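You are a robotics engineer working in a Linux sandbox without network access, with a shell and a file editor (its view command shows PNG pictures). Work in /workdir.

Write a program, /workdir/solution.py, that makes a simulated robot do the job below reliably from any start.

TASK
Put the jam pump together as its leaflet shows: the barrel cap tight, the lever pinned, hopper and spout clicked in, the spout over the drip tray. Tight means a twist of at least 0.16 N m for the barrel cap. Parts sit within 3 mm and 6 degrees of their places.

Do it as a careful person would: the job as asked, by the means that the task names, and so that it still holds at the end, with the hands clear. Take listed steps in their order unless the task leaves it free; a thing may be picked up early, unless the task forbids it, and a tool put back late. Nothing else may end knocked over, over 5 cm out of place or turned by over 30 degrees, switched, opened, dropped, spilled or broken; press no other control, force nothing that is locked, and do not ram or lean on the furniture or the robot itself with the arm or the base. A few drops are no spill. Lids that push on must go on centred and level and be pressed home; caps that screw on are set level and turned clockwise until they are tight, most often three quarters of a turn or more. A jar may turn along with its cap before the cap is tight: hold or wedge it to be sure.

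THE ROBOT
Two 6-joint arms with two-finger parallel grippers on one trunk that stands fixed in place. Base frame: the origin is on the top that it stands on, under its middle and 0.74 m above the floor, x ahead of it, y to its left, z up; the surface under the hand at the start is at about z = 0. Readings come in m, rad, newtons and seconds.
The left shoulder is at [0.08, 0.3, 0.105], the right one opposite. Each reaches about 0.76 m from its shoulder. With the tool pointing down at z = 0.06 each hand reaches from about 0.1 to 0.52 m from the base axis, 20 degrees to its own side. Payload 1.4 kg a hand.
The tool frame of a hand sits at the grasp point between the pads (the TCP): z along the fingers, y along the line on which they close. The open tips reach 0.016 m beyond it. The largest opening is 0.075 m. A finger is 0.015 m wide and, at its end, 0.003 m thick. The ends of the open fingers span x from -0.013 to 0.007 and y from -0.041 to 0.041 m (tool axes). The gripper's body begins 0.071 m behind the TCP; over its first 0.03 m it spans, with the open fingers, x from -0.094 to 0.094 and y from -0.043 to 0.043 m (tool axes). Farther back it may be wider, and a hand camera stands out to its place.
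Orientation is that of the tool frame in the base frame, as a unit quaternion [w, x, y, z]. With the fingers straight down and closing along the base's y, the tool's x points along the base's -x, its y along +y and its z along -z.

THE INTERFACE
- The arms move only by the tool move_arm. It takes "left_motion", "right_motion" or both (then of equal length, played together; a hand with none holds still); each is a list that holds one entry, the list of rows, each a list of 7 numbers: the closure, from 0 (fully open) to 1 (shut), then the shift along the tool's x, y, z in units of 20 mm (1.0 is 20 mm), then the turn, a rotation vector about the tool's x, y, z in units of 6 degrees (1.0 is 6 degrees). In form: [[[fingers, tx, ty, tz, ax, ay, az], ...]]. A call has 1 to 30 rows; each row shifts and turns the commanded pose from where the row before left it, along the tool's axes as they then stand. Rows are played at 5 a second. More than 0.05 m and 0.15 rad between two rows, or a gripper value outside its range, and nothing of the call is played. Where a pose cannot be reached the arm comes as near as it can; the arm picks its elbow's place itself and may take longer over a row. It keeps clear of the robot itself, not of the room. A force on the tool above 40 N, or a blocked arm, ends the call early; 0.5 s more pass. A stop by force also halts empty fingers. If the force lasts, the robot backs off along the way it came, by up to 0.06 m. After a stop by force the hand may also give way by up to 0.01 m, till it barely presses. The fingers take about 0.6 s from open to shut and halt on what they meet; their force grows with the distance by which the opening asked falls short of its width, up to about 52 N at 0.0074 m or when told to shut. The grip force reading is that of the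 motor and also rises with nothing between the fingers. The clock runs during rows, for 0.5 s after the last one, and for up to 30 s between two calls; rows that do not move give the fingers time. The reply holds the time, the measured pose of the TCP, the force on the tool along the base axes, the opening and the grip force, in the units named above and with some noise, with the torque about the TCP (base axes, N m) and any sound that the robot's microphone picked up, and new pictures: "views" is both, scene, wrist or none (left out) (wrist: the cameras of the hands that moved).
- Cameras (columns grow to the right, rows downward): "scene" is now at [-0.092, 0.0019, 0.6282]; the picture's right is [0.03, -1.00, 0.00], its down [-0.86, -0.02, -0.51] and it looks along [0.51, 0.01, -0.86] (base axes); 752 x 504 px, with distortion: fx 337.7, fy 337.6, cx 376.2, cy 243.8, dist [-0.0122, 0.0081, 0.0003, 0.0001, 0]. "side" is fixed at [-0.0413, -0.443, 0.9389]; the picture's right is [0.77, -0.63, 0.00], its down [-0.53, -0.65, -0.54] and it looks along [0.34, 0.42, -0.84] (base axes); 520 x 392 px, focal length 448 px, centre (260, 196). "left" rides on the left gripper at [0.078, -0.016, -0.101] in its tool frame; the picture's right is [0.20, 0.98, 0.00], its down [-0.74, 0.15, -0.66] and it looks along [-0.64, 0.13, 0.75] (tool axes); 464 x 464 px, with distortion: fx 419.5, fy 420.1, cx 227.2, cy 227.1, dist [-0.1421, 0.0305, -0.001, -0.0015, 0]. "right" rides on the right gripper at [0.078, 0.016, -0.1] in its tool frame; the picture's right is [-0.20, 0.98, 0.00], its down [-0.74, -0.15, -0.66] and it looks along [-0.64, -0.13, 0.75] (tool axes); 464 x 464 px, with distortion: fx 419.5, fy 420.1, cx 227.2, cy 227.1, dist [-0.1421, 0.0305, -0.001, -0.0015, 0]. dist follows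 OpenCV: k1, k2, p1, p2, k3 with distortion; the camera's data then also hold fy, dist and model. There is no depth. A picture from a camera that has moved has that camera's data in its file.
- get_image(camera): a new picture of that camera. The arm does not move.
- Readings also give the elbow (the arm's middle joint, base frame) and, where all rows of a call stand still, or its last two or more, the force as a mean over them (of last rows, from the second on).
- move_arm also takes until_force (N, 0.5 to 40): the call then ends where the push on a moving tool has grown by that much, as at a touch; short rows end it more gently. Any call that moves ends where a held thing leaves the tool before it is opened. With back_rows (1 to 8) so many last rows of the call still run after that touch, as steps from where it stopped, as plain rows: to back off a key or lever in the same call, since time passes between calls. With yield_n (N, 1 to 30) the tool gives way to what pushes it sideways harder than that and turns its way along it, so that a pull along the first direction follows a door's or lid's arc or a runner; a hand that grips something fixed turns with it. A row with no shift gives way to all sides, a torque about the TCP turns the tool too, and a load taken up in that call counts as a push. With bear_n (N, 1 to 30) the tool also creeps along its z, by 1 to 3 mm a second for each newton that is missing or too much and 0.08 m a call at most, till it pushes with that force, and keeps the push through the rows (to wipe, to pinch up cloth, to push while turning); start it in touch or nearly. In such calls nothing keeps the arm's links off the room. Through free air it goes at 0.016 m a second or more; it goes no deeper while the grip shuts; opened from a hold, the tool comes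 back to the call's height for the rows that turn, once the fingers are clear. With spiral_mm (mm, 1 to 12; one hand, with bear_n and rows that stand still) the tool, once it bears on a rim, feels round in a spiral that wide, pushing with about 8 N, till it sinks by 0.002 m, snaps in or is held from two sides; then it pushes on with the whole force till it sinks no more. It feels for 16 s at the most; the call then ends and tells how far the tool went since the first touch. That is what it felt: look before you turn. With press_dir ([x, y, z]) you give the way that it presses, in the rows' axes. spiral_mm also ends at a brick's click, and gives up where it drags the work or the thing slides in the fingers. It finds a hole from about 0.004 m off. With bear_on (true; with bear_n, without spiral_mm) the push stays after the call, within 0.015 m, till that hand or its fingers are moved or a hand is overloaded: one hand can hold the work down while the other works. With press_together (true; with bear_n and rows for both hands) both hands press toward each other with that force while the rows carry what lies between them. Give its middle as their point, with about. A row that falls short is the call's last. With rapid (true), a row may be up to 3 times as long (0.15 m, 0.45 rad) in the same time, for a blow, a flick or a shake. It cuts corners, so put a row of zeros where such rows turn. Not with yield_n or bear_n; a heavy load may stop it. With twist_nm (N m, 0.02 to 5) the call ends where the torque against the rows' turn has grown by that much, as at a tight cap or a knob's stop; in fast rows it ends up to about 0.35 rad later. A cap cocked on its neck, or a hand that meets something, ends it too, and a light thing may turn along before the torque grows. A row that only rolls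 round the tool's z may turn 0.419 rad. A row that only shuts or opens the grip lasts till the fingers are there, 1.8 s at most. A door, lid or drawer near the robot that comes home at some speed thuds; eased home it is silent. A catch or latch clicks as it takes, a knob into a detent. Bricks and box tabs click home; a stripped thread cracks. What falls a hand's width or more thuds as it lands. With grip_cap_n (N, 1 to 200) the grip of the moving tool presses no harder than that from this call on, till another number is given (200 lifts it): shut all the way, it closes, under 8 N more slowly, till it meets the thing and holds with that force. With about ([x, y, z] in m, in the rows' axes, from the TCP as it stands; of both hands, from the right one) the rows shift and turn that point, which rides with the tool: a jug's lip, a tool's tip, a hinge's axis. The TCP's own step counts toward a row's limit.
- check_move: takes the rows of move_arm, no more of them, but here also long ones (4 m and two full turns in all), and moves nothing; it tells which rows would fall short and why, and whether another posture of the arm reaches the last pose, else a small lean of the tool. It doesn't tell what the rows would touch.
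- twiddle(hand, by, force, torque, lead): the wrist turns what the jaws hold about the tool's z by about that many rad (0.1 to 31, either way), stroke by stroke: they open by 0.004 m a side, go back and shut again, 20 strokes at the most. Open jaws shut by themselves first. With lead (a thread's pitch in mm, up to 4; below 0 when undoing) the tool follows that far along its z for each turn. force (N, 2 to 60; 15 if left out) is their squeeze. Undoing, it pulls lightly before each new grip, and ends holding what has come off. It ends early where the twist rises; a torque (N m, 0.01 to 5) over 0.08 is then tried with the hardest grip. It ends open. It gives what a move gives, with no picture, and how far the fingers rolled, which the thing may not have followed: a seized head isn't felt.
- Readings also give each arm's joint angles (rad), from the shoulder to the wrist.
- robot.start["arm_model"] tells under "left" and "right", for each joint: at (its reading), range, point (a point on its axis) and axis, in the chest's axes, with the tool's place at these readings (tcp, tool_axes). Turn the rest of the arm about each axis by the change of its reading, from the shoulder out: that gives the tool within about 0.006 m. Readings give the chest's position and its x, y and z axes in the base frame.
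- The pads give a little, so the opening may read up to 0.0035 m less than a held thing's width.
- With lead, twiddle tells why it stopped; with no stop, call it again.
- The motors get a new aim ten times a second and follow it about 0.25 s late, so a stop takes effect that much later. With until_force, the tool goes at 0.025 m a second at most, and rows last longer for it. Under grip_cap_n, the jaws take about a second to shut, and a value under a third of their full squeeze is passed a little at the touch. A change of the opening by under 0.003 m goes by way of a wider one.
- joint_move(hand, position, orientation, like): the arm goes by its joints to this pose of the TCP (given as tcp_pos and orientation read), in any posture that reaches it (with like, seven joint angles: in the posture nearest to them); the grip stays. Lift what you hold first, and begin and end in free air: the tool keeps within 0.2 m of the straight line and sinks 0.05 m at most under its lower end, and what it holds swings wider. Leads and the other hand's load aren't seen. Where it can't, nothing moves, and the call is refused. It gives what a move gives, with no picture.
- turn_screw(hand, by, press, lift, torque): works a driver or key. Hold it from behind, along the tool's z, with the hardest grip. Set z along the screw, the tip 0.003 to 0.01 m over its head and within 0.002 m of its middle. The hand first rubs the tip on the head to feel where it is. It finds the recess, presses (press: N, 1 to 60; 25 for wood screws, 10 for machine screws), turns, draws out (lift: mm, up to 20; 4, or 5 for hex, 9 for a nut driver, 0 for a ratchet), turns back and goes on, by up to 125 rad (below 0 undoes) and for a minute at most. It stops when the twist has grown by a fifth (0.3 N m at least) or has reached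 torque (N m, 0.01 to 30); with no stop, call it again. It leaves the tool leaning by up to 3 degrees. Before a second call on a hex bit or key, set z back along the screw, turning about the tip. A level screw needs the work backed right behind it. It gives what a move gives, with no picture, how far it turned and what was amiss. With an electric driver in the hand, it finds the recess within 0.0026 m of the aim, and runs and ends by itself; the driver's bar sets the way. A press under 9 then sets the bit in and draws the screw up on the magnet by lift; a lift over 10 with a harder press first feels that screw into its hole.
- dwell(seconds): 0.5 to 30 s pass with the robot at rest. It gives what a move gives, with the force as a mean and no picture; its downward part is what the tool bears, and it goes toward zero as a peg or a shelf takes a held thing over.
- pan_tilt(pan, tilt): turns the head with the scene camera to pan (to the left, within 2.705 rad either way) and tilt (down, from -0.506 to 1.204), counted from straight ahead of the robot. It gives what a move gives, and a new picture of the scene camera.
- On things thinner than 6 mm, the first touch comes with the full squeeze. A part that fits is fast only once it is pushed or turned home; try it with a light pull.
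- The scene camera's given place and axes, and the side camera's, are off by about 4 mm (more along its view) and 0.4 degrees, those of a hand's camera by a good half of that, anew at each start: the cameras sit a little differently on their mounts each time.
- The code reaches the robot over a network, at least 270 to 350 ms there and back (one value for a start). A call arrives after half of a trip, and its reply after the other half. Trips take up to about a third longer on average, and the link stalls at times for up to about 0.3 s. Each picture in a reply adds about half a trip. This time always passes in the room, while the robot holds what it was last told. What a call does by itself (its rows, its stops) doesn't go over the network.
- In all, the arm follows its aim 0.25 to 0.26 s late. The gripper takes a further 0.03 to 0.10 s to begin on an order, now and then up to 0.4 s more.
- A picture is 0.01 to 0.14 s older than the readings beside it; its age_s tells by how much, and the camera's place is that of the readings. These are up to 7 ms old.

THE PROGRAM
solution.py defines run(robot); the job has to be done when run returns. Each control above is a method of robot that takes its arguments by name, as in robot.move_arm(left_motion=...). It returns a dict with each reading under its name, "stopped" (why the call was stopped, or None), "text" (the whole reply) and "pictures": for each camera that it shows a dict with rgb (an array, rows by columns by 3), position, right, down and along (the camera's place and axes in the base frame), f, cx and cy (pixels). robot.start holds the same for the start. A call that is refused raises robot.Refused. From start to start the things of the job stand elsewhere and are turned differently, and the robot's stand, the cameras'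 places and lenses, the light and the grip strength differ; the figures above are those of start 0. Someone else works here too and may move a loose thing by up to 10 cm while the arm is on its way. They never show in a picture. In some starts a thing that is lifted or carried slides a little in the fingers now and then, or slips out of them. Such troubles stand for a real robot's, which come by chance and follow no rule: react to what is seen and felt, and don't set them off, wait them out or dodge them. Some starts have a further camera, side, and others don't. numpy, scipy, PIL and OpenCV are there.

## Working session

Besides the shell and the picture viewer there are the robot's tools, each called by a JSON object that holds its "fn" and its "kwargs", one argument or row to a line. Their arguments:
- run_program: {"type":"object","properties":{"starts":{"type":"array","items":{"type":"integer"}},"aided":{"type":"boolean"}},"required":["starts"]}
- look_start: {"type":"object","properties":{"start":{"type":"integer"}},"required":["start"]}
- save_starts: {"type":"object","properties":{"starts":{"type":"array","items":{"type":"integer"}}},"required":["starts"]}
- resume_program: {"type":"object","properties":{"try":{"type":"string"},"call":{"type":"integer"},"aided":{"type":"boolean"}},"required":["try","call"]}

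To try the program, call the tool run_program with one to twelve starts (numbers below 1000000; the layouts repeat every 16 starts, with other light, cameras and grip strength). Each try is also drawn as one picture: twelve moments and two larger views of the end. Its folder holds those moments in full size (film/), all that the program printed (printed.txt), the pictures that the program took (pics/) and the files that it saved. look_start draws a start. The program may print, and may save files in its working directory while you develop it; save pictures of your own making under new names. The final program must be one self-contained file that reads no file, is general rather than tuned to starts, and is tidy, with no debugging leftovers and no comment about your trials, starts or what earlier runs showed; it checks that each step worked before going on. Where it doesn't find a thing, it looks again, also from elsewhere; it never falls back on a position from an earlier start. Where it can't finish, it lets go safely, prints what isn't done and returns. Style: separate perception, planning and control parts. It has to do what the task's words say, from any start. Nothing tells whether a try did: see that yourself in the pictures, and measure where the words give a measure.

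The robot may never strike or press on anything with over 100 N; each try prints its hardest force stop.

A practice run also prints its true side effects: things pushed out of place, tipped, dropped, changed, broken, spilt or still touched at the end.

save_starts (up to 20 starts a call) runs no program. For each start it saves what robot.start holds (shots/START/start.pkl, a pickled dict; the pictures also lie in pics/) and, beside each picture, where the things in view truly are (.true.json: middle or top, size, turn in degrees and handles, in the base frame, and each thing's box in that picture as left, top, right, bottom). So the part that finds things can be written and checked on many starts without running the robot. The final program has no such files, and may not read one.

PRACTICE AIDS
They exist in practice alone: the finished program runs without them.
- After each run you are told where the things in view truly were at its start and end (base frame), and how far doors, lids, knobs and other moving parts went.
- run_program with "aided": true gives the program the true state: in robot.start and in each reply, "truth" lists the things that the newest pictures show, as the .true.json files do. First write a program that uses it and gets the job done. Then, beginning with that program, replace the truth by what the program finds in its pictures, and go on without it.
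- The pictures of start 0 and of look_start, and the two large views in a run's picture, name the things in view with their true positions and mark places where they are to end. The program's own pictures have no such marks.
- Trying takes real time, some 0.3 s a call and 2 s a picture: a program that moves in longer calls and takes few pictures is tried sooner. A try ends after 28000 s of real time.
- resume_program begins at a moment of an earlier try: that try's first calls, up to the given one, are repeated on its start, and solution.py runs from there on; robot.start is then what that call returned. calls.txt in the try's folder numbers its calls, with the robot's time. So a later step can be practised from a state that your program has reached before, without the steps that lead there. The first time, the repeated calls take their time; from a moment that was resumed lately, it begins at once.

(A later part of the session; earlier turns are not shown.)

```bash
cd /workdir && cat src/42_steps.py src/44_planner.py
```

```text
# ======================================================================================
# Planning, part 2: the leaflet's steps, and the grasps that serve for them
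# ======================================================================================

DOWN = np.diag([-1.0, 1.0, -1.0])
PITCHES = np.arange(-20, 46, 5) * DEG
STANDOFF = 0.045


def turns_about(axis, point=(0, 0, 0), count=24):
    middle = pose(np.array(point) * MM)
    return np.array([middle @ turn(axis, 2 * math.pi * k / count) @ inv(middle) for k in range(count)])


ROUND, HALF_TURN, FIXED = turns_about(EZ), turns_about(EZ, count=2), turns_about(EZ, count=1)
ANY_WAY = np.array([spin @ pose(8 * MM * EZ) @ turn(EY, 20 * DEG - pitch) @ pose(-8 * MM * EZ)
                    for spin in ROUND for pitch in PITCHES])


def grasps(point, floor, azimuths=(0,), pitches=PITCHES, worth=(1.0, 1.0)):
    """Tool poses in a part's frame, with their worth for carrying and for fitting it.

    The fingers point at point and end at the height floor.
    """
    out = []
    for azimuth, pitch in itertools.product(azimuths, pitches):
        axes = rot(EZ * azimuth * DEG) @ rot(-EY * pitch) @ DOWN
        height = floor + 16 * math.cos(pitch) + 7 * abs(math.sin(pitch))
        out.append((pose((point + axes[:, 2] * (height - point[2]) / axes[2, 2]) * MM, axes), worth))
    return out


def seat(place, height):
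    return pose(np.array([*place, height]) * MM)


@dataclasses.dataclass
class Step:
    """How one part is held and where it goes; lengths in m, forces in N."""
    name: str
    goal: np.ndarray           # its pose in the base's frame
    entry: float               # how far before the goal it is still free of the pump
    inside: float              # how far before the goal it has surely found its opening
    grasps: list
    width: float               # its width between the pads
    turns: np.ndarray          # the turns that leave it as it lies
    goal_turns: np.ndarray     # the turns that it may have at the goal
    squeeze: float = 20.0
    push: float = 4.0
    spare: float = 0.024       # how much wider than the part the fingers come down
    way: tuple = (0, 0, -1)    # the direction in which it goes in
    tip: tuple = (0, 0, 0)     # the point of it that meets the pump
    hollow: float = 0.0        # how far the fingers follow it into an opening
    sinks: float = 0.0         # how far beyond the goal it ends, by its weight or on its thread
    sticks: float = 0.006      # how far short of home it may stay when it is let go
    play: float = 0.0          # how far it may end turned about its way, in degrees
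    perches: tuple = ()        # poses, from its home, in which it may rest on a rim instead
    rim: float = 0.0           # by how much a rim round its place keeps the open fingers higher than on the table
    fastens: bool = False      # whether it has to be pressed or turned home, which no picture shows
    clicks: bool = False
    from_above: bool = False   # whether the fingers come straight down however it lies, not along its axis

    @property
    def loose(self):
        return self.width + (0.004 if self.hollow else 0.009)

    @property
    def wide(self):
        return min(self.width + self.spare, FULL_OPENING)

    @property
    def entered(self):
        """How far before the goal it may be let go."""
        return min(self.inside, 0.012)

    @property
    def home(self):
        return shifted(self.goal, self.sinks * np.array(self.way))

    def approach(self, lying):
        return EZ if self.from_above else lying[:3, 2]

    def misfit(self, placed):
        """How far a pose in the base's frame is short of the goal, beside the way to it, and turned from it."""
        way, off = np.array(self.way), apply(placed, self.tip) - apply(self.goal, self.tip)
        if len(self.goal_turns) > 2:
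            angle = math.acos(np.clip(way @ placed[:3, :3] @ way, -1, 1))
        else:
            angle = min(gap(self.goal @ spin, placed)[1] for spin in self.goal_turns)
        return -off @ way, np.linalg.norm(off - (off @ way) * way), angle

    def is_home(self, placed, slack):
        short, beside, angle = self.misfit(placed)
        middle = np.mean(SHAPES[self.name].bounds, 0)
        swung = abs(apply(inv(self.goal) @ placed, middle)[1]) if self.name == "lever" else 0.0
        return max(math.hypot(short + self.sinks, beside) / 0.003, swung / 0.002, angle / (5 * DEG)) < slack

    def seatings(self):
        """Poses at home and on the way there that the part may have been left in, and the covariance round each."""
        way, tip = np.array(self.way, float), pose(self.tip)
        spins = [tip @ turn(way, angle * DEG) @ inv(tip) for angle in {-self.play, 0, self.play}]
        places = [shifted(self.home @ spin, -short * MM * way) for short in range(0, round(self.sticks / MM) + 1, 3)
                  for spin in spins] + [self.home @ perch for perch in self.perches]
        covariance = spread(0.6 + bool(self.sticks) * np.abs(way), 1.2 + 0.5 * self.play * np.abs(way))
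        return np.array(places), adjoint(tip) @ covariance @ adjoint(tip).T

    def has_entered(self, belief):
        """Whether the part is so far in that it may be let go."""
        short, beside, angle = self.misfit(inv(belief.where("base")) @ belief.where(self.name))
        return -self.sinks - 0.01 < short < self.entered and beside < 0.005 and angle < 20 * DEG


TRAY_GRASPS = grasps((0, 47.6, 11), 5, (0, 180), worth=(1.0, 0.4)) + grasps((25.6, 0, 11), 5, (90, -90))
TRAY_PERCHES = [pose(np.array([3.5 * x, 2.7 * y, 3.0]) * MM, rot(np.array([3.6 * y, -6.9 * x, 0]) * DEG))
                for x, y in ((1, 0), (-1, 0), (0, 1), (0, -1))]
LEVER_GRASPS = [grasp for x, worth in ((-55, 1.0), (-85, 0.7), (-30, 0.7), (-118, 0.45))
                for grasp in grasps((x, 0, 10), 3, (0, 180), worth=(worth, worth))]
PIN_GRASPS = grasps((0, -13, 9.5), 2.5, (90,)) + grasps((0, -13, 9.5), 2.5, (-90,), worth=(1.0, 0.7))
LEVER_SHORT = 0.004            # the lever comes down this far before the fork's rear stop
STEPS = [
    Step("tray", seat(TRAY_BAY, 11), 0.012, 0.003, TRAY_GRASPS, 0.0012, HALF_TURN, HALF_TURN, spare=0.016,
         perches=TRAY_PERCHES, rim=0.004),
    Step("ball", seat(NECK, 84), 0.016, 0.0, grasps((0, 0, 8), 2.2, pitches=[20 * DEG]), 0.016, ANY_WAY, ANY_WAY,
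         squeeze=10, push=0, hollow=0.009, sinks=0.024, from_above=True),
    Step("cage", seat(NECK, 78), 0.019, 0.009, grasps((0, 0, 24), 16), 0.0118, ROUND, ROUND, hollow=0.005, sticks=0),
    Step("piston", seat(BARREL, 60), 0.057, 0.046, grasps((0, 0, 70), 59), 0.0099, ROUND, ROUND, squeeze=30, push=8,
         sticks=0),
    Step("cap", seat(BARREL, 105), 0.028, 0.0035, grasps((0, 0, 10), 3, pitches=PITCHES[7:13]), 0.0494, ROUND, ROUND,
         squeeze=16, sinks=0.006, fastens=True),
    Step("lever", seat(HINGE, 140), 0.030, 0.015, LEVER_GRASPS, 0.0117, FIXED, FIXED, squeeze=45,
         tip=(-0.01, 0, 0), sticks=0, play=3),
    Step("pin", seat((HINGE[0], -65.8), HINGE_HEIGHT - 9.5), 0.038, 0.028, PIN_GRASPS, 0.0205,
         FIXED, turns_about(EY, (0, 0, 9.5), 36), squeeze=35, push=16, way=(0, 1, 0), tip=(0, 0.03, 0.0095),
         sticks=0.021, play=20),
    Step("spout", seat(SOCKET, 62), 0.0175, 0.0063, grasps((0, 0, 30), 19, (0, 15, -15, 180, 165, -165)), 0.0218,
         FIXED, FIXED, squeeze=50, push=15, play=8, fastens=True, clicks=True),
    Step("hopper", seat(NECK, 78), 0.020, 0.009, grasps((0, 45, 96), 86, (0, 180)), 0.0042, ROUND, ROUND,
         squeeze=52, push=15, spare=0.014, fastens=True, clicks=True),
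    Step("lid", seat(NECK, 175), 0.0115, 0.003, grasps((0, 0, 28), 17), 0.0214, ROUND, ROUND,
         squeeze=30, push=10, fastens=True),
]
STEP = {step.name: step for step in STEPS}
SPOUT_RESTS = [STEP["spout"].goal @ turn(EZ, angle * DEG)
               for angle in (-30, 30, -50, 50, -70, 70, -90, -105, 140, 160, 180)]

# Where a part can be pinched however it lies: the point, the part's axis there, whether the pads close along that
# axis rather than across it, and the width.
PINCHES = {"tray": [((0, y, 12), EX, True, 0.0518) for y in (-30, 0, 30)],
           "cage": [((0, 0, 2), EZ, False, 0.0348), ((0, 0, 22), EZ, False, 0.0118)],
           "piston": [((0, 0, 8), EZ, False, 0.0258)] + [((0, 0, z), EZ, False, 0.0099) for z in (30, 68)],
           "cap": [((0, 0, 8), EZ, False, 0.0494)],
           "lever": [((x, 0, 9), EZ, True, 0.0177) for x in (-5, -25, -75)]
           + [((x, 0, 9), EX, False, 0.0176) for x in (-115, -140)] + [((-5, 0, 9), EY, True, 0.0117)],
           "pin": [((0, 24, 9.5), EY, False, 0.0078), ((0, -11, 9.5), EY, False, 0.0205)],
           "spout": [((0, 0, 4), EZ, False, 0.0141), ((-40, 0, 32), EX, False, 0.0069), ((0, 0, 24), EZ, False, 0.022)],
           "hopper": [((0, 0, z), EZ, False, 0.0536) for z in (3, 8)]}


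def pinch_steps(step, lying):
    """For each place at which the part can be pinched from above, the step with such grasps."""
    for own_point, own_axis, along, width in PINCHES.get(step.name, ()):
        point, axis = apply(lying, np.array(own_point) * MM) / MM, lying[:3, :3] @ own_axis
        heading, is_upright = math.atan2(axis[1], axis[0]) / DEG, abs(axis[2]) > 0.9
        azimuths = heading + np.arange(0, 360, 30 if is_upright else 180) + 90 * along
        rolls = turns_about(own_axis, own_point, 15)[[0] if along or is_upright or point[2] < 26 else [0, 1, -1]]
        tools = [roll @ inv(lying) @ tool for roll in rolls
                 for tool, _ in grasps(point, max(2.0, point[2] - 11), azimuths, PITCHES[::2])]
        pinch = dataclasses.replace(step, width=width, spare=0.02, squeeze=35, hollow=0, turns=FIXED, from_above=True)
        fingers = arm_spheres("left", np.tile(np.eye(4), (7, 1, 1)), pinch.wide)[:FINGERS_END]
        gaps = [(SHAPES[step.name].distance(apply(tool, fingers)) - SPHERE_RADII[:FINGERS_END]).min() for tool in tools]
        pinch.grasps = [(tool, (1, 1)) for tool, room in zip(tools, gaps) if room > 0.003]
        if pinch.grasps and not (along and abs(axis[2]) > 0.4):
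            yield pinch


# ======================================================================================
# Planning, part 3: choosing hands, grasps, resting places and views
# ======================================================================================

def lines(tools, direction, distances):
    """Poses (tools, distances, 4, 4) that lie so far along a direction from each tool pose."""
    out = np.repeat(tools[:, None], len(distances), 1)
    out[..., :3, 3] += np.outer(distances, direction)
    return out


def leaned(tools, lean, opening):
    """The tool poses tipped sideways about the fingertips, and raised so that the lower tip is as high as before."""
    out = tools.copy()
    for tool, result in zip(tools, out) if lean else ():
        tips = pose(apply(tool, 0.011 * EZ))
        result[:] = tips @ turn(unit(np.cross(tool[:3, 1], EZ)), lean) @ inv(tips) @ tool
        result[2, 3] += max(0.0, opening / 2 * abs(math.sin(lean)) - MM)
    return out


def together(first, second):
    """The rating of two moves that both have to work."""
    worse = np.minimum(first, second)
    return worse + 0.08 * np.where(worse > 0, np.maximum(first, second), 0)


@dataclasses.dataclass
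class Move:
    """One hand takes a part, unless it holds it already, and carries it to the pump or to a resting place."""
    step: Step
    rating: float = -9.0
    hand: str = None
    turn: np.ndarray = None     # the turn of the part's frame in which the grasp is given
    grasp: np.ndarray = None
    opening: float = 0.0
    lean: float = 0.0
    rest: np.ndarray = None
    meeting: np.ndarray = None  # where the other hand holds the part out
    carries: bool = True

    def tool(self, lying):
        return leaned((lying @ self.turn @ self.grasp)[None], self.lean, self.opening)[0]


class GraspRater:
    """Rates ways of taking and placing a part with one hand; a rating above 0 is feasible, above 1 easy."""

    LEAST = np.array([0.0005, 0.006, 0.014])
    AMPLE = np.array([0.008, 0.026, 0.035])

    def __init__(self, room, step, failures=()):
        self.room, self.step, self.failures = room, step, failures

    def rate(self, line, opening):
        q = self.room.model.joints(line)
        rating = np.full(len(line), -9.0)
        margin = (joint_margin(q).min(1) - 0.06) / 0.3
        tips = line[:, 0, 2, 3] + 0.016 * line[:, 0, 2, 2] - opening / 2 * np.abs(line[:, 0, 2, 1])
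        able = (margin > 0) & (tips > 0)
        if able.any():
            gaps = self.room.clearances(q[able].reshape(-1, 6), opening, skip=(self.step.name,), low=True)
            gaps = gaps.reshape(able.sum(), -1, 3).min(1)
            shares = np.minimum(np.c_[(gaps - self.LEAST) / (self.AMPLE - self.LEAST), margin[able]], 1)
            ease = shares.mean(1) - 0.15 * np.abs(q[able, 0, 4:]).sum(1) - 0.5 * np.abs(line[able, 0, 2, 2] + 0.92)
            rating[able] = shares.min(1) * (1 + 0.5 * np.maximum(ease, 0))
        return rating

    def widest(self, tool, away):
        """The widest opening with which the hand can let go at a pose and draw away."""
        line = lines(tool[None], away, (0, 0.3, 0.6))
        openings = () if self.step.hollow else np.linspace(self.step.wide, self.step.loose, 3, endpoint=False)
        enough = np.clip(0.9 * self.rate(line, self.step.loose)[0], 0.3, 0.9)
        return next((opening for opening in openings if self.rate(line, opening)[0] > enough), self.step.loose)

    def _best(self, frame, turns, grasp, purpose, rate):
        """For each of the part's grasps, or for the given one, its best rating over the part's turns, and that turn."""
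        tools, worths = map(np.array, zip(*(self.step.grasps if grasp is None else [(grasp, (1, 1))])))
        ratings = rate((frame @ turns[None] @ tools[:, None]).reshape(-1, 4, 4)).reshape(len(tools), -1)
        return np.minimum(ratings.max(1), ratings.max(1) * worths[:, purpose]), turns[ratings.argmax(1)]

    def picks(self, lying, opening, lean=0.0, grasp=None):
        """Grasps of a part that lies so; one that has failed there more than once counts for less."""
        def rate(tools):
            line = lines(leaned(tools, lean, opening), self.step.approach(lying), (0, 0.015, 0.03, STANDOFF))
            failed = sum((np.linalg.norm(tools[:, :3, 3] - tool[:3, 3], axis=1) < 0.012)
                         & (np.abs(tools[:, :3, 1] @ tool[:3, 1]) > 0.9) for tool in self.failures)
            return self.rate(line, opening) * 0.4 ** np.maximum(failed - 1, 0)

        return self._best(lying, self.step.turns, grasp, 0, rate)

    def places(self, base, grasp=None):
        step = self.step
        back = step.hollow + np.array([0, 0.3, 0.6, 1.0]) * (step.entry + 0.03)
        return self._best(base @ step.goal, step.goal_turns, grasp, 1, lambda tools: self.rate(
            lines(tools, -base[:3, :3] @ step.way, back), step.loose))


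def hand_gaps(holder, holder_opening, tools, opening):
< truncated 92 characters >r ways in and out."""
    def room(shape, shape_poses, spheres_opening, sphere_poses):
        centres = arm_spheres("left", np.tile(np.eye(4), (7, 1, 1)), spheres_opening)[:HAND_END]
        relative = np.linalg.inv(shape_poses) @ sphere_poses
        points = centres @ relative[..., :3, :3].swapaxes(-1, -2) + relative[..., None, :3, 3]
        gaps = shape.distance(points.reshape(-1, 3)).reshape(len(tools), -1, HAND_END) - SPHERE_RADII[:HAND_END]
        return (gaps - 0.008 * (np.arange(HAND_END) >= FINGERS_END)).min((1, 2))

    takers = lines(tools, EZ, (0, 0.02, STANDOFF, 0))
    holders = np.array([holder, holder, holder, holder @ pose(-0.025 * EZ)])
    return np.minimum(room(gripper_shape(holder_opening), holders, opening, takers),
                      room(gripper_shape(opening), takers, holder_opening, holders))


class Planner:
    """Decides on the next move toward a step, from what is believed about the room."""

    def __init__(self, belief):
        self.belief, self.clutter, self.doubts, self.random = belief, [], [], np.random.default_rng(0)
        self.failures = {hand: [] for hand in HANDS}  # the tool poses at which a part could not be taken

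    def room(self, hand, without=(), other_posture=None):
        room = Room(self.belief, hand, self.clutter, self.doubts, other_posture)
        for name in without:
            room.bodies.pop(name, None)
        return room

    @contextlib.contextmanager
    def wary_of(self, missing, upset):
        """Keeps the arms out of wherever the missing parts may be: on the table and, after a mishap, on the pump."""
        heights = {name: np.ptp(SHAPES[name].bounds, axis=0)[2] / MM for name in missing}
        if missing:
            self.doubts.append((Shape(), pose()))
            self.doubts[-1][0].box(-2000, 2000, -2000, 2000, -500, max(heights.values()))
        for name in set(upset).intersection(missing):
            on_deck, base = Shape(), self.belief.where("base")
            on_deck.box(-98, 98, -98, 98, 0, DECK_HEIGHT + heights[name])
            self.doubts += [(on_deck, base), (SHAPES[name], base @ STEP[name].home)]
        try:
            yield
        finally:
            self.doubts = []

    def rater(self, hand, step, without=()):
        return GraspRater(self.room(hand, without, PARKED), step, self.failures[hand])

    def _places(self, step):
        return {hand: self.rater(hand, step, (step.name,)).places(self.belief.where("base"))[0] for hand in HANDS}

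    def _takes(self, step, without=()):
        """Rows of each grasp's rating and turn, with hand, opening and lean; awkward ones only where needed."""
        holder, count = self.belief.parents[step.name], len(step.grasps)
        if holder in HANDS:
            return [(np.r_[np.full(count - 1, -9.0), 1.5], np.tile(np.eye(4), (count, 1, 1)), holder, 0.0, 0.0)]
        lying, out, narrow = self.belief.where(step.name), [], step.width + 0.014
        for opening, lean, worth in ((step.wide, 0, 1.0), (narrow, 0, 0.8), (narrow, 9, 0.7), (narrow, -9, 0.7)):
            if not out or max(row[0].max() for row in out) < worth:
                for hand in HANDS:
                    ratings, turns = self.rater(hand, step, without).picks(lying, opening, lean * DEG)
                    out.append((np.minimum(ratings, worth * ratings), turns, hand, opening, lean * DEG))
        return sorted(out, key=lambda row: -row[0].max())

    @staticmethod
    def _choose(step, takes, onward, rest=None):
        """The best of the takes, given for each hand how well each grasp serves afterwards."""
        best = Move(step)
        for ratings, turns, hand, opening, lean in takes:
            ratings = together(ratings, onward[hand])
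            k = ratings.argmax()
            if ratings[k] > best.rating:
                best = Move(step, ratings[k], hand, turns[k], step.grasps[k][0], opening, lean, rest)
        return best

    def _spots(self, step, hand, away_from=None, lies=np.eye(4), yaws=None):
        """Poses in which a part may lie on free spots of the table, the roomiest and handiest first."""
        room, cloud = self.room(hand, (step.name, "other arm", "other hand")), apply(lies, SHAPES[step.name].cloud)
        spots = np.array([(x, y, 0.012) for x in np.arange(0.13, 0.48, 0.02) for y in np.arange(-0.56, 0.57, 0.02)])
        free = room.distance(spots) - min(0.04, np.ptp(cloud[:, :2], axis=0).min() / 2)
        reach = np.array([np.linalg.norm(spots - arm_root(h), axis=1) for h in (hand, OTHER[hand])])
        score = np.minimum(free, 0.06) - 0.3 * np.abs(reach[0] - 0.32) - 0.1 * np.abs(reach[1] - 0.32)
        if away_from is not None:
            score -= np.linalg.norm(spots - away_from, axis=1) < 0.2
        middle = pose(-(cloud.min(0) + cloud.max(0)) / 2 * (1, 1, 0))
        for _ in range(8):
            x, y, _ = spot = spots[score.argmax()]
            score[np.linalg.norm(spots - spot, axis=1) < 0.06] = -9
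            for yaw in np.arange(1 if len(step.turns) > 2 else 12 // len(step.turns)) if yaws is None else yaws:
                frame = flat_pose(x, y, yaw * math.pi / 6) @ middle
                if room.distance(apply(frame, cloud)).min() > 0.022:
                    yield frame @ lies

    def resting_places(self, step, hand, away_from=None):
        """Where a part can wait for another grasp; the top-heavy spout rests in its socket."""
        if step.name == "spout":
            return self.belief.where("base") @ np.array(SPOUT_RESTS)
        return self._spots(step, hand, away_from)

    def _by_way_of_rest(self, step, takes, away_from=None):
        """The best move to a resting place from which the part can go to the pump, if need be by a second one."""
        raters, best, rests = [self.rater(hand, step, (step.name,)) for hand in HANDS], Move(step), []
        places = np.array(list(self._places(step).values()))

        def option(rest, there, onward):
            move = self._choose(step, takes, dict(zip(HANDS, there)), rest)
            move.rating = float(together(move.rating, onward))
            return max(best, move, key=lambda choice: choice.rating)

        for rest in self.resting_places(step, takes[0][2], away_from):
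            there = np.array([rater.picks(rest, step.wide)[0] for rater in raters])
            rests.append((rest, there, together(there, places).max()))
            best = option(*rests[-1])
            if best.rating > min(takes[0][0].max(), 1.2) + 0.1:
                break
        for rest, there, _ in rests if best.rating < 0.15 else ():
            best = option(rest, there, 0.5 * max(min(together(there, then).max(), onward) for _, then, onward in rests))
        return best

    def _onward(self, step, hand):
        """How well each grasp serves to bring the part to the pump, or else to a resting place."""
        rater = self.rater(hand, step, (step.name,))
        resting = [rater.picks(rest, step.loose)[0] for rest in itertools.islice(self.resting_places(step, hand), 12)]
        return np.max([rater.places(self.belief.where("base"))[0], *0.3 * np.array(resting)], 0)

    def _handover(self, step, giver, hold, width, onward):
        """The best way for the other hand to take over a part that the giver holds with the grasp hold."""
        taker, giver_model = OTHER[giver], self.belief.arm(giver)
        takes = [(spin, grasp, rating) for spin in step.turns[::2] for (grasp, _), rating in zip(step.grasps, onward)]
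        turns, grasps_, onward = map(np.array, zip(*takes))
        ratings = np.minimum(onward, (hand_gaps(hold, width + 0.012, turns @ grasps_, step.wide) - 0.002) / 0.012)
        kept = np.argsort(-ratings * self.random.uniform(0.7, 1, len(ratings)))[:30]
        middles = self.random.uniform((0.16, -0.16, 0.16), (0.42, 0.16, 0.36), (6000, 3))
        tools = np.tile(np.eye(4), (len(middles), 1, 1))
        tools[:, :3, :3], tools[:, :3, 3] = Rotation.random(len(middles), self.random).as_matrix(), middles
        q = giver_model.joints(tools)
        fine = (joint_margin(q) > 0.25) & (joint_margin(giver_model.joints(tools @ pose(-STANDOFF * EZ))) > 0.15)
        fine[fine] = (self.room(giver, (step.name,), PARKED).clearances(q[fine], width) > (0.07, 0.04, 0.03)).all(1)
        meetings, q = tools[fine] @ inv(hold), q[fine]
        margins = joint_margin(self.belief.arm(taker).joints(meetings[:, None] @ (turns @ grasps_)[kept]))
        promise = np.minimum(margins / 0.4, ratings[kept]) + 0.2 * np.minimum(margins, 0.6) - meetings[:, None, 2, 3]
        best = Move(step)
        for m in np.argsort(-promise.max(1))[:25]:
            k = kept[promise[m].argmax()]
            rater = GraspRater(self.room(taker, (step.name, "other hand"), q[m]), step)
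            line = lines((meetings[m] @ turns[k] @ grasps_[k])[None], meetings[m][:3, 2], (0, STANDOFF / 2, STANDOFF))
            rating = float(together(rater.rate(line, step.wide)[0], ratings[k])) - 0.3 * meetings[m][2, 3]
            if rating > best.rating:
                best = Move(step, rating, taker, turns[k], grasps_[k], step.wide, meeting=meetings[m], carries=False)
        return best

    def _pinch(self, step):
        """The best pinch of a part from which the other hand can take it over, or else it can be laid elsewhere."""
        options, best = [], Move(step)
        for pinch in pinch_steps(step, self.belief.where(step.name)):
            for ratings, turns, hand, opening, lean in self._takes(pinch)[:3]:
                options += [Move(pinch, ratings[k], hand, turns[k], pinch.grasps[k][0], opening, lean, carries=False)
                            for k in np.argsort(-ratings)[:2] if ratings[k] > 0]
        onward = {hand: self._onward(step, OTHER[hand]) for hand in {move.hand for move in options}}
        for move in sorted(options, key=lambda option: -option.rating)[:14]:
            if move.rating > best.rating + 0.2:
                across = self._handover(step, move.hand, move.grasp, move.step.width, onward[move.hand])
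                move.rating = max(min(move.rating, across.rating), 0.1 * move.rating)
                best = max(best, move, key=lambda choice: choice.rating)
        return best

    def _as_it_is(self, step):
        """The step with the grasps that serve where the part is; in a hand, the present grasp is the last of them."""
        parent = self.belief.parents[step.name]
        if parent in HANDS:
            return dataclasses.replace(step, grasps=step.grasps + [(inv(self.belief.local(step.name)), (1, 1))])
        rise = step.rim * EZ * (parent == "base")
        return dataclasses.replace(step, grasps=[(shifted(tool, rise), worth) for tool, worth in step.grasps])

    def _reach(self, step, without=()):
        """How well the part can be picked up: with its usual grasps if it stands, else in any way."""
        lying = self.belief.where(step.name)
        pinches = pinch_steps(step, lying) if tilt_of(lying) > 25 * DEG else ()
        return max(self._takes(each, without)[0][0].max() for each in (step, *pinches))

    def _clearing(self, step):
        """A move that takes away a neighbour which keeps the fingers from the part, or None."""
        reach, here = self._reach(step), self.belief.where(step.name)[:3, 3]
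        for other in self.belief.things() if reach < 0.25 else ():
            if other in STEP and other not in (step.name, "spout") and self.belief.parents[other] is None \
                    and np.linalg.norm(self.belief.where(other)[:3, 3] - here) < 0.2 \
                    and self._reach(step, (other,)) > max(reach, 0) + 0.25:
                aside = self.put_aside(STEP[other], here)
                if aside.rating > 0.2:
                    return aside
        return None

    def in_place(self, step):
        """The best grasp of a part that is to stay where it is."""
        return self._choose(step, self._takes(step), dict.fromkeys(HANDS, 1.5))

    def put_aside(self, step, away_from=None):
        step = self._as_it_is(step)
        return self._by_way_of_rest(step, self._takes(step), away_from)

    def hand_over(self, step):
        giver = self.belief.parents[step.name]
        return self._handover(step, giver, inv(self.belief.local(step.name)), self.belief.openings[giver],
                              self._onward(step, OTHER[giver]))

    def set_down(self, step):
        """A move that lays the held part on the table in whichever way its grasp allows."""
        hand, hold, best = self.belief.parents[step.name], inv(self.belief.local(step.name)), Move(step)
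        held = dataclasses.replace(step, width=self.belief.openings[hand], hollow=0, turns=FIXED, from_above=True)
        rater = self.rater(hand, held, (step.name,))
        lies = min([pose(), *TOPPLED[step.name]], key=lambda frame: (frame @ hold)[2, 2] + abs((frame @ hold)[2, 1]))
        for rest in self._spots(step, hand, None, lies, self.random.permutation(12)):
            rating = rater.picks(rest, held.wide, grasp=hold)[0][0]
            if rating > best.rating:
                best = Move(held, rating, hand, rest=rest, carries=False)
            if rating > 0.9:
                break
        return best

    def next_move(self, step):
        """The part goes straight to the pump if it can, else by way of a rest, or what blocks it is moved."""
        is_loose = self.belief.parents[step.name] is None
        clearing = is_loose and self._clearing(step)
        if clearing:
            return clearing
        held = self._as_it_is(step)
        takes = self._takes(held)
        best = self._choose(held, takes, self._places(held))
        if best.rating < 0.45 and takes[0][0].max() > 0:
            resting = self._by_way_of_rest(held, takes)
            best = resting if resting.rating > best.rating + 0.25 or best.rating <= 0 else best
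        if best.rating < 0.1 and is_loose:
            best = max(best, self._pinch(step), key=lambda choice: choice.rating)
        return best

    def views(self, hand, target, nearest, farthest, lowest=0.3):
        """Free postures in which the hand's camera looks at a point from such a distance and at least so steeply."""
        room, cameras = self.room(hand, other_posture=PARKED), []
        heading = math.atan2(*(target - arm_root(hand))[1::-1])
        for distance, elevation, side, roll, nod in self.random.uniform(
                (nearest, lowest, -1.8, -1.2, 0.0), (farthest, 1.5, 1.8, 1.2, 0.25), (1500, 5)):
            axes = rot(EZ * (heading + side)) @ rot(EY * (elevation + math.pi / 2))
            cameras.append(pose(target - distance * axes[:, 2], axes @ rot(EZ * (math.pi / 2 + roll)) @ rot(-EX * nod)))
        q = room.model.joints(np.array(cameras) @ inv(self.belief.local(hand + " camera")))
        q = q[joint_margin(q) > 0.12]
        if not len(q):
            return q
        clear = (room.clearances(q, FULL_OPENING) > (0.035, 0.04, 0.022)).all(1)
        return q[clear & (room.doubt_gaps(q, FULL_OPENING) > 0.035).all(1)]
```

```bash
cd /workdir && ./py - <<'E'
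import cv2,glob,numpy as np
fs=sorted(glob.glob('runs/028_start156/pics/*_left.png'))[-16:]
fs=fs[0:16:2][:6]
ims=[cv2.rotate(cv2.imread(f),cv2.ROTATE_180) for f in fs]
print(fs)
im=np.vstack([np.hstack(ims[:3]),np.hstack(ims[3:6])])
cv2.imwrite('tmp/a.png',cv2.resize(im,None,fx=.8,fy=.8))
E
```

```text
['runs/028_start156/pics/594_left.png', 'runs/028_start156/pics/600_left.png', 'runs/028_start156/pics/610_left.png', 'runs/028_start156/pics/615_left.png', 'runs/028_start156/pics/625_left.png', 'runs/028_start156/pics/629_left.png']
```

View /workdir/tmp/a.png

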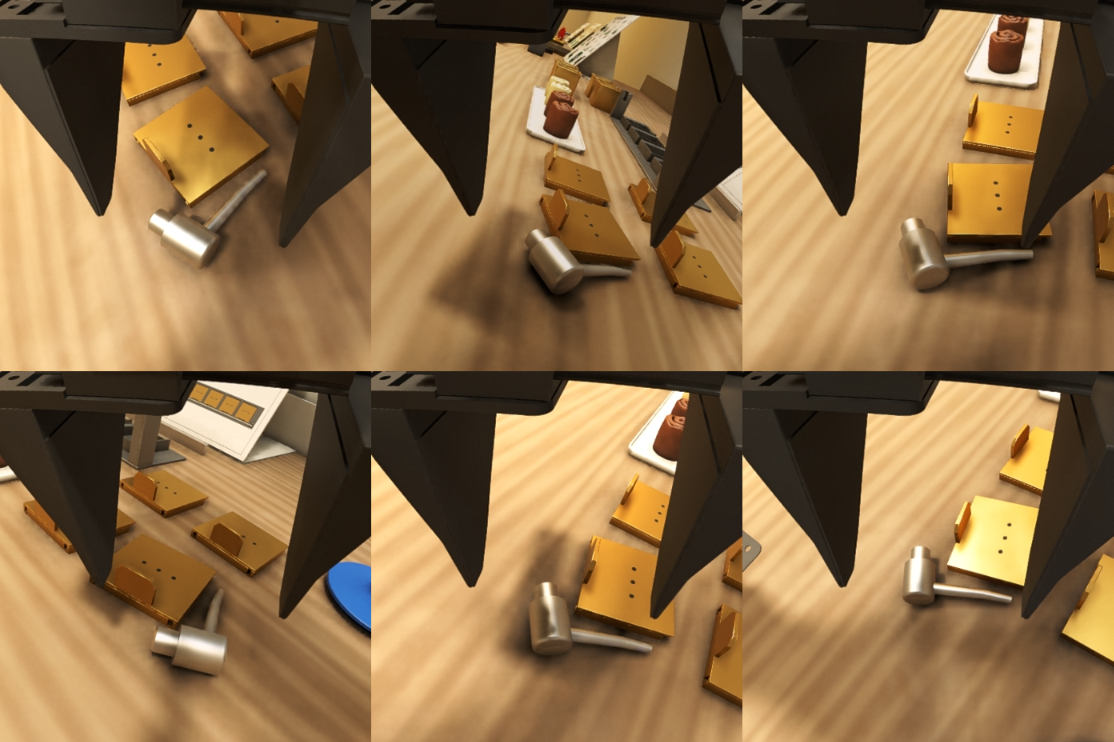

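View /workdir/runs/028_start159/film.png

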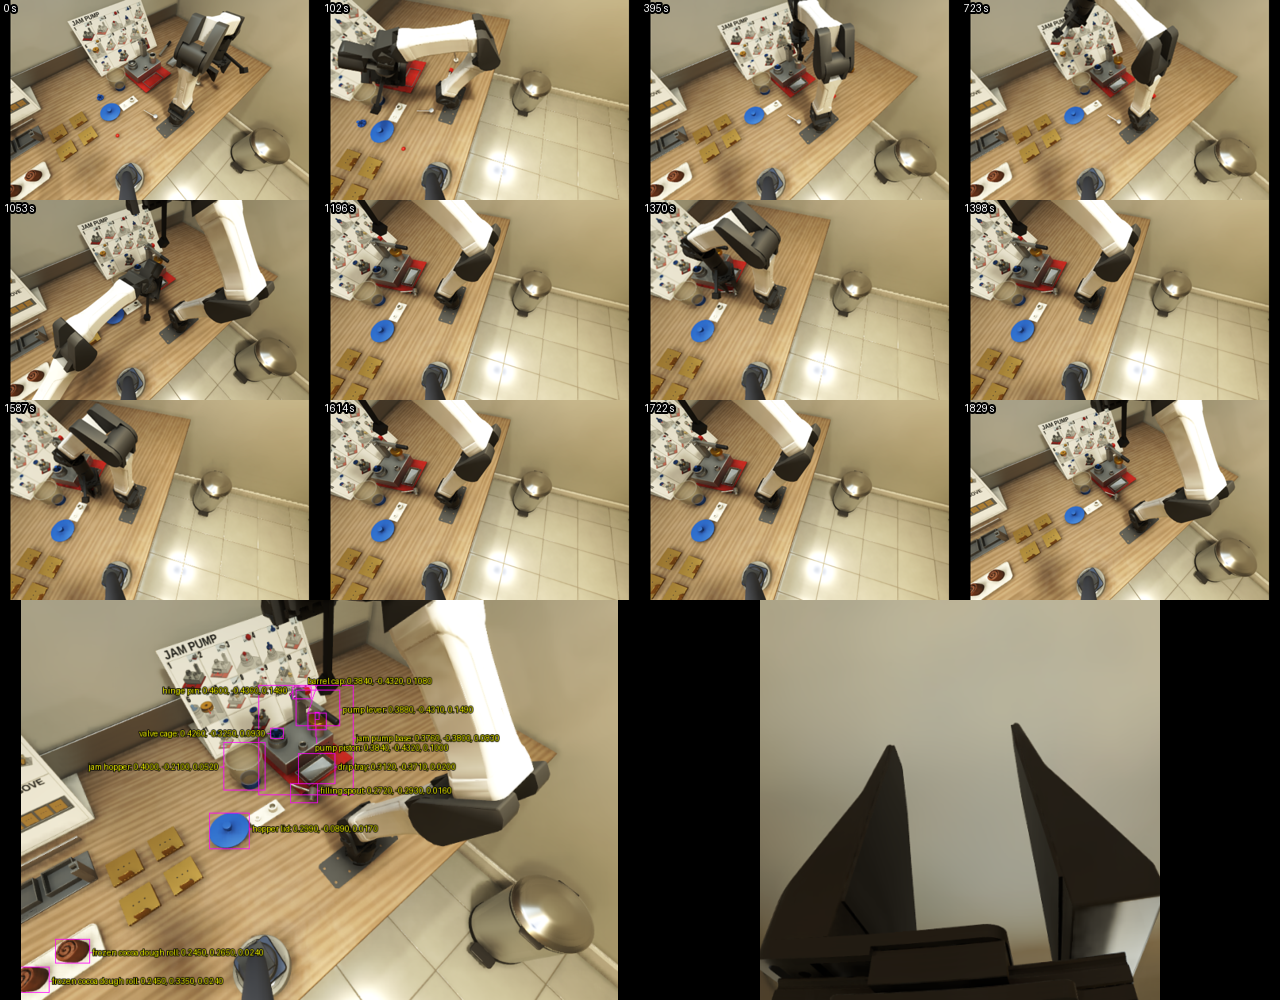

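```bash
cd /workdir && cat runs/028_start159/printed.txt && ./py - <<'E'
import cv2,glob,numpy as np
fs=sorted(glob.glob('runs/028_start159/pics/*_right.png'))
print([f[-13:-10] for f in fs[-70:]])
fs=fs[-36::3]
ims=[cv2.rotate(cv2.imread(f),cv2.ROTATE_180) for f in fs]
for f,i in zip(fs,ims): cv2.putText(i,f[-13:-10],(5,455),0,1,(0,255,0),2)
im=np.vstack([np.hstack(ims[k:k+4]) for k in (0,4,8)])
cv2.imwrite('tmp/a.png',cv2.resize(im,None,fx=.7,fy=.7))
E
```

```text
Trying again: the spout slipped out of the right hand.
Trying again: the spout is not where it was.
Trying again: the spout is not where it was.
Trying again: the spout is not where it was.
Trying again: the spout is not where it was.
Trying again: the spout is not where it was.
Trying again: the spout is not where it was.
Trying again: the spout is not where it was.
Stopped, because there is no way to move the spout. Not done: spout, hopper, lid.
['225', '230', '232', '237', '242', '247', '249', '265', '358', '364', '367', '375', '381', '395', '402', '404', '411', '416', '422', '426', '437', '450', '457', '459', '466', '469', '475', '498', '501', '508', '510', '514', '527', '531', '534', '538', '559', '568', '570', '599', '602', '606', '618', '620', '635', '640', '644', '648', '654', '656', '668', '676', '678', '681', '686', '688', '708', '711', '715', '720', '722', '738', '741', '745', '771', '773', '776', '787', '789', '797']
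```

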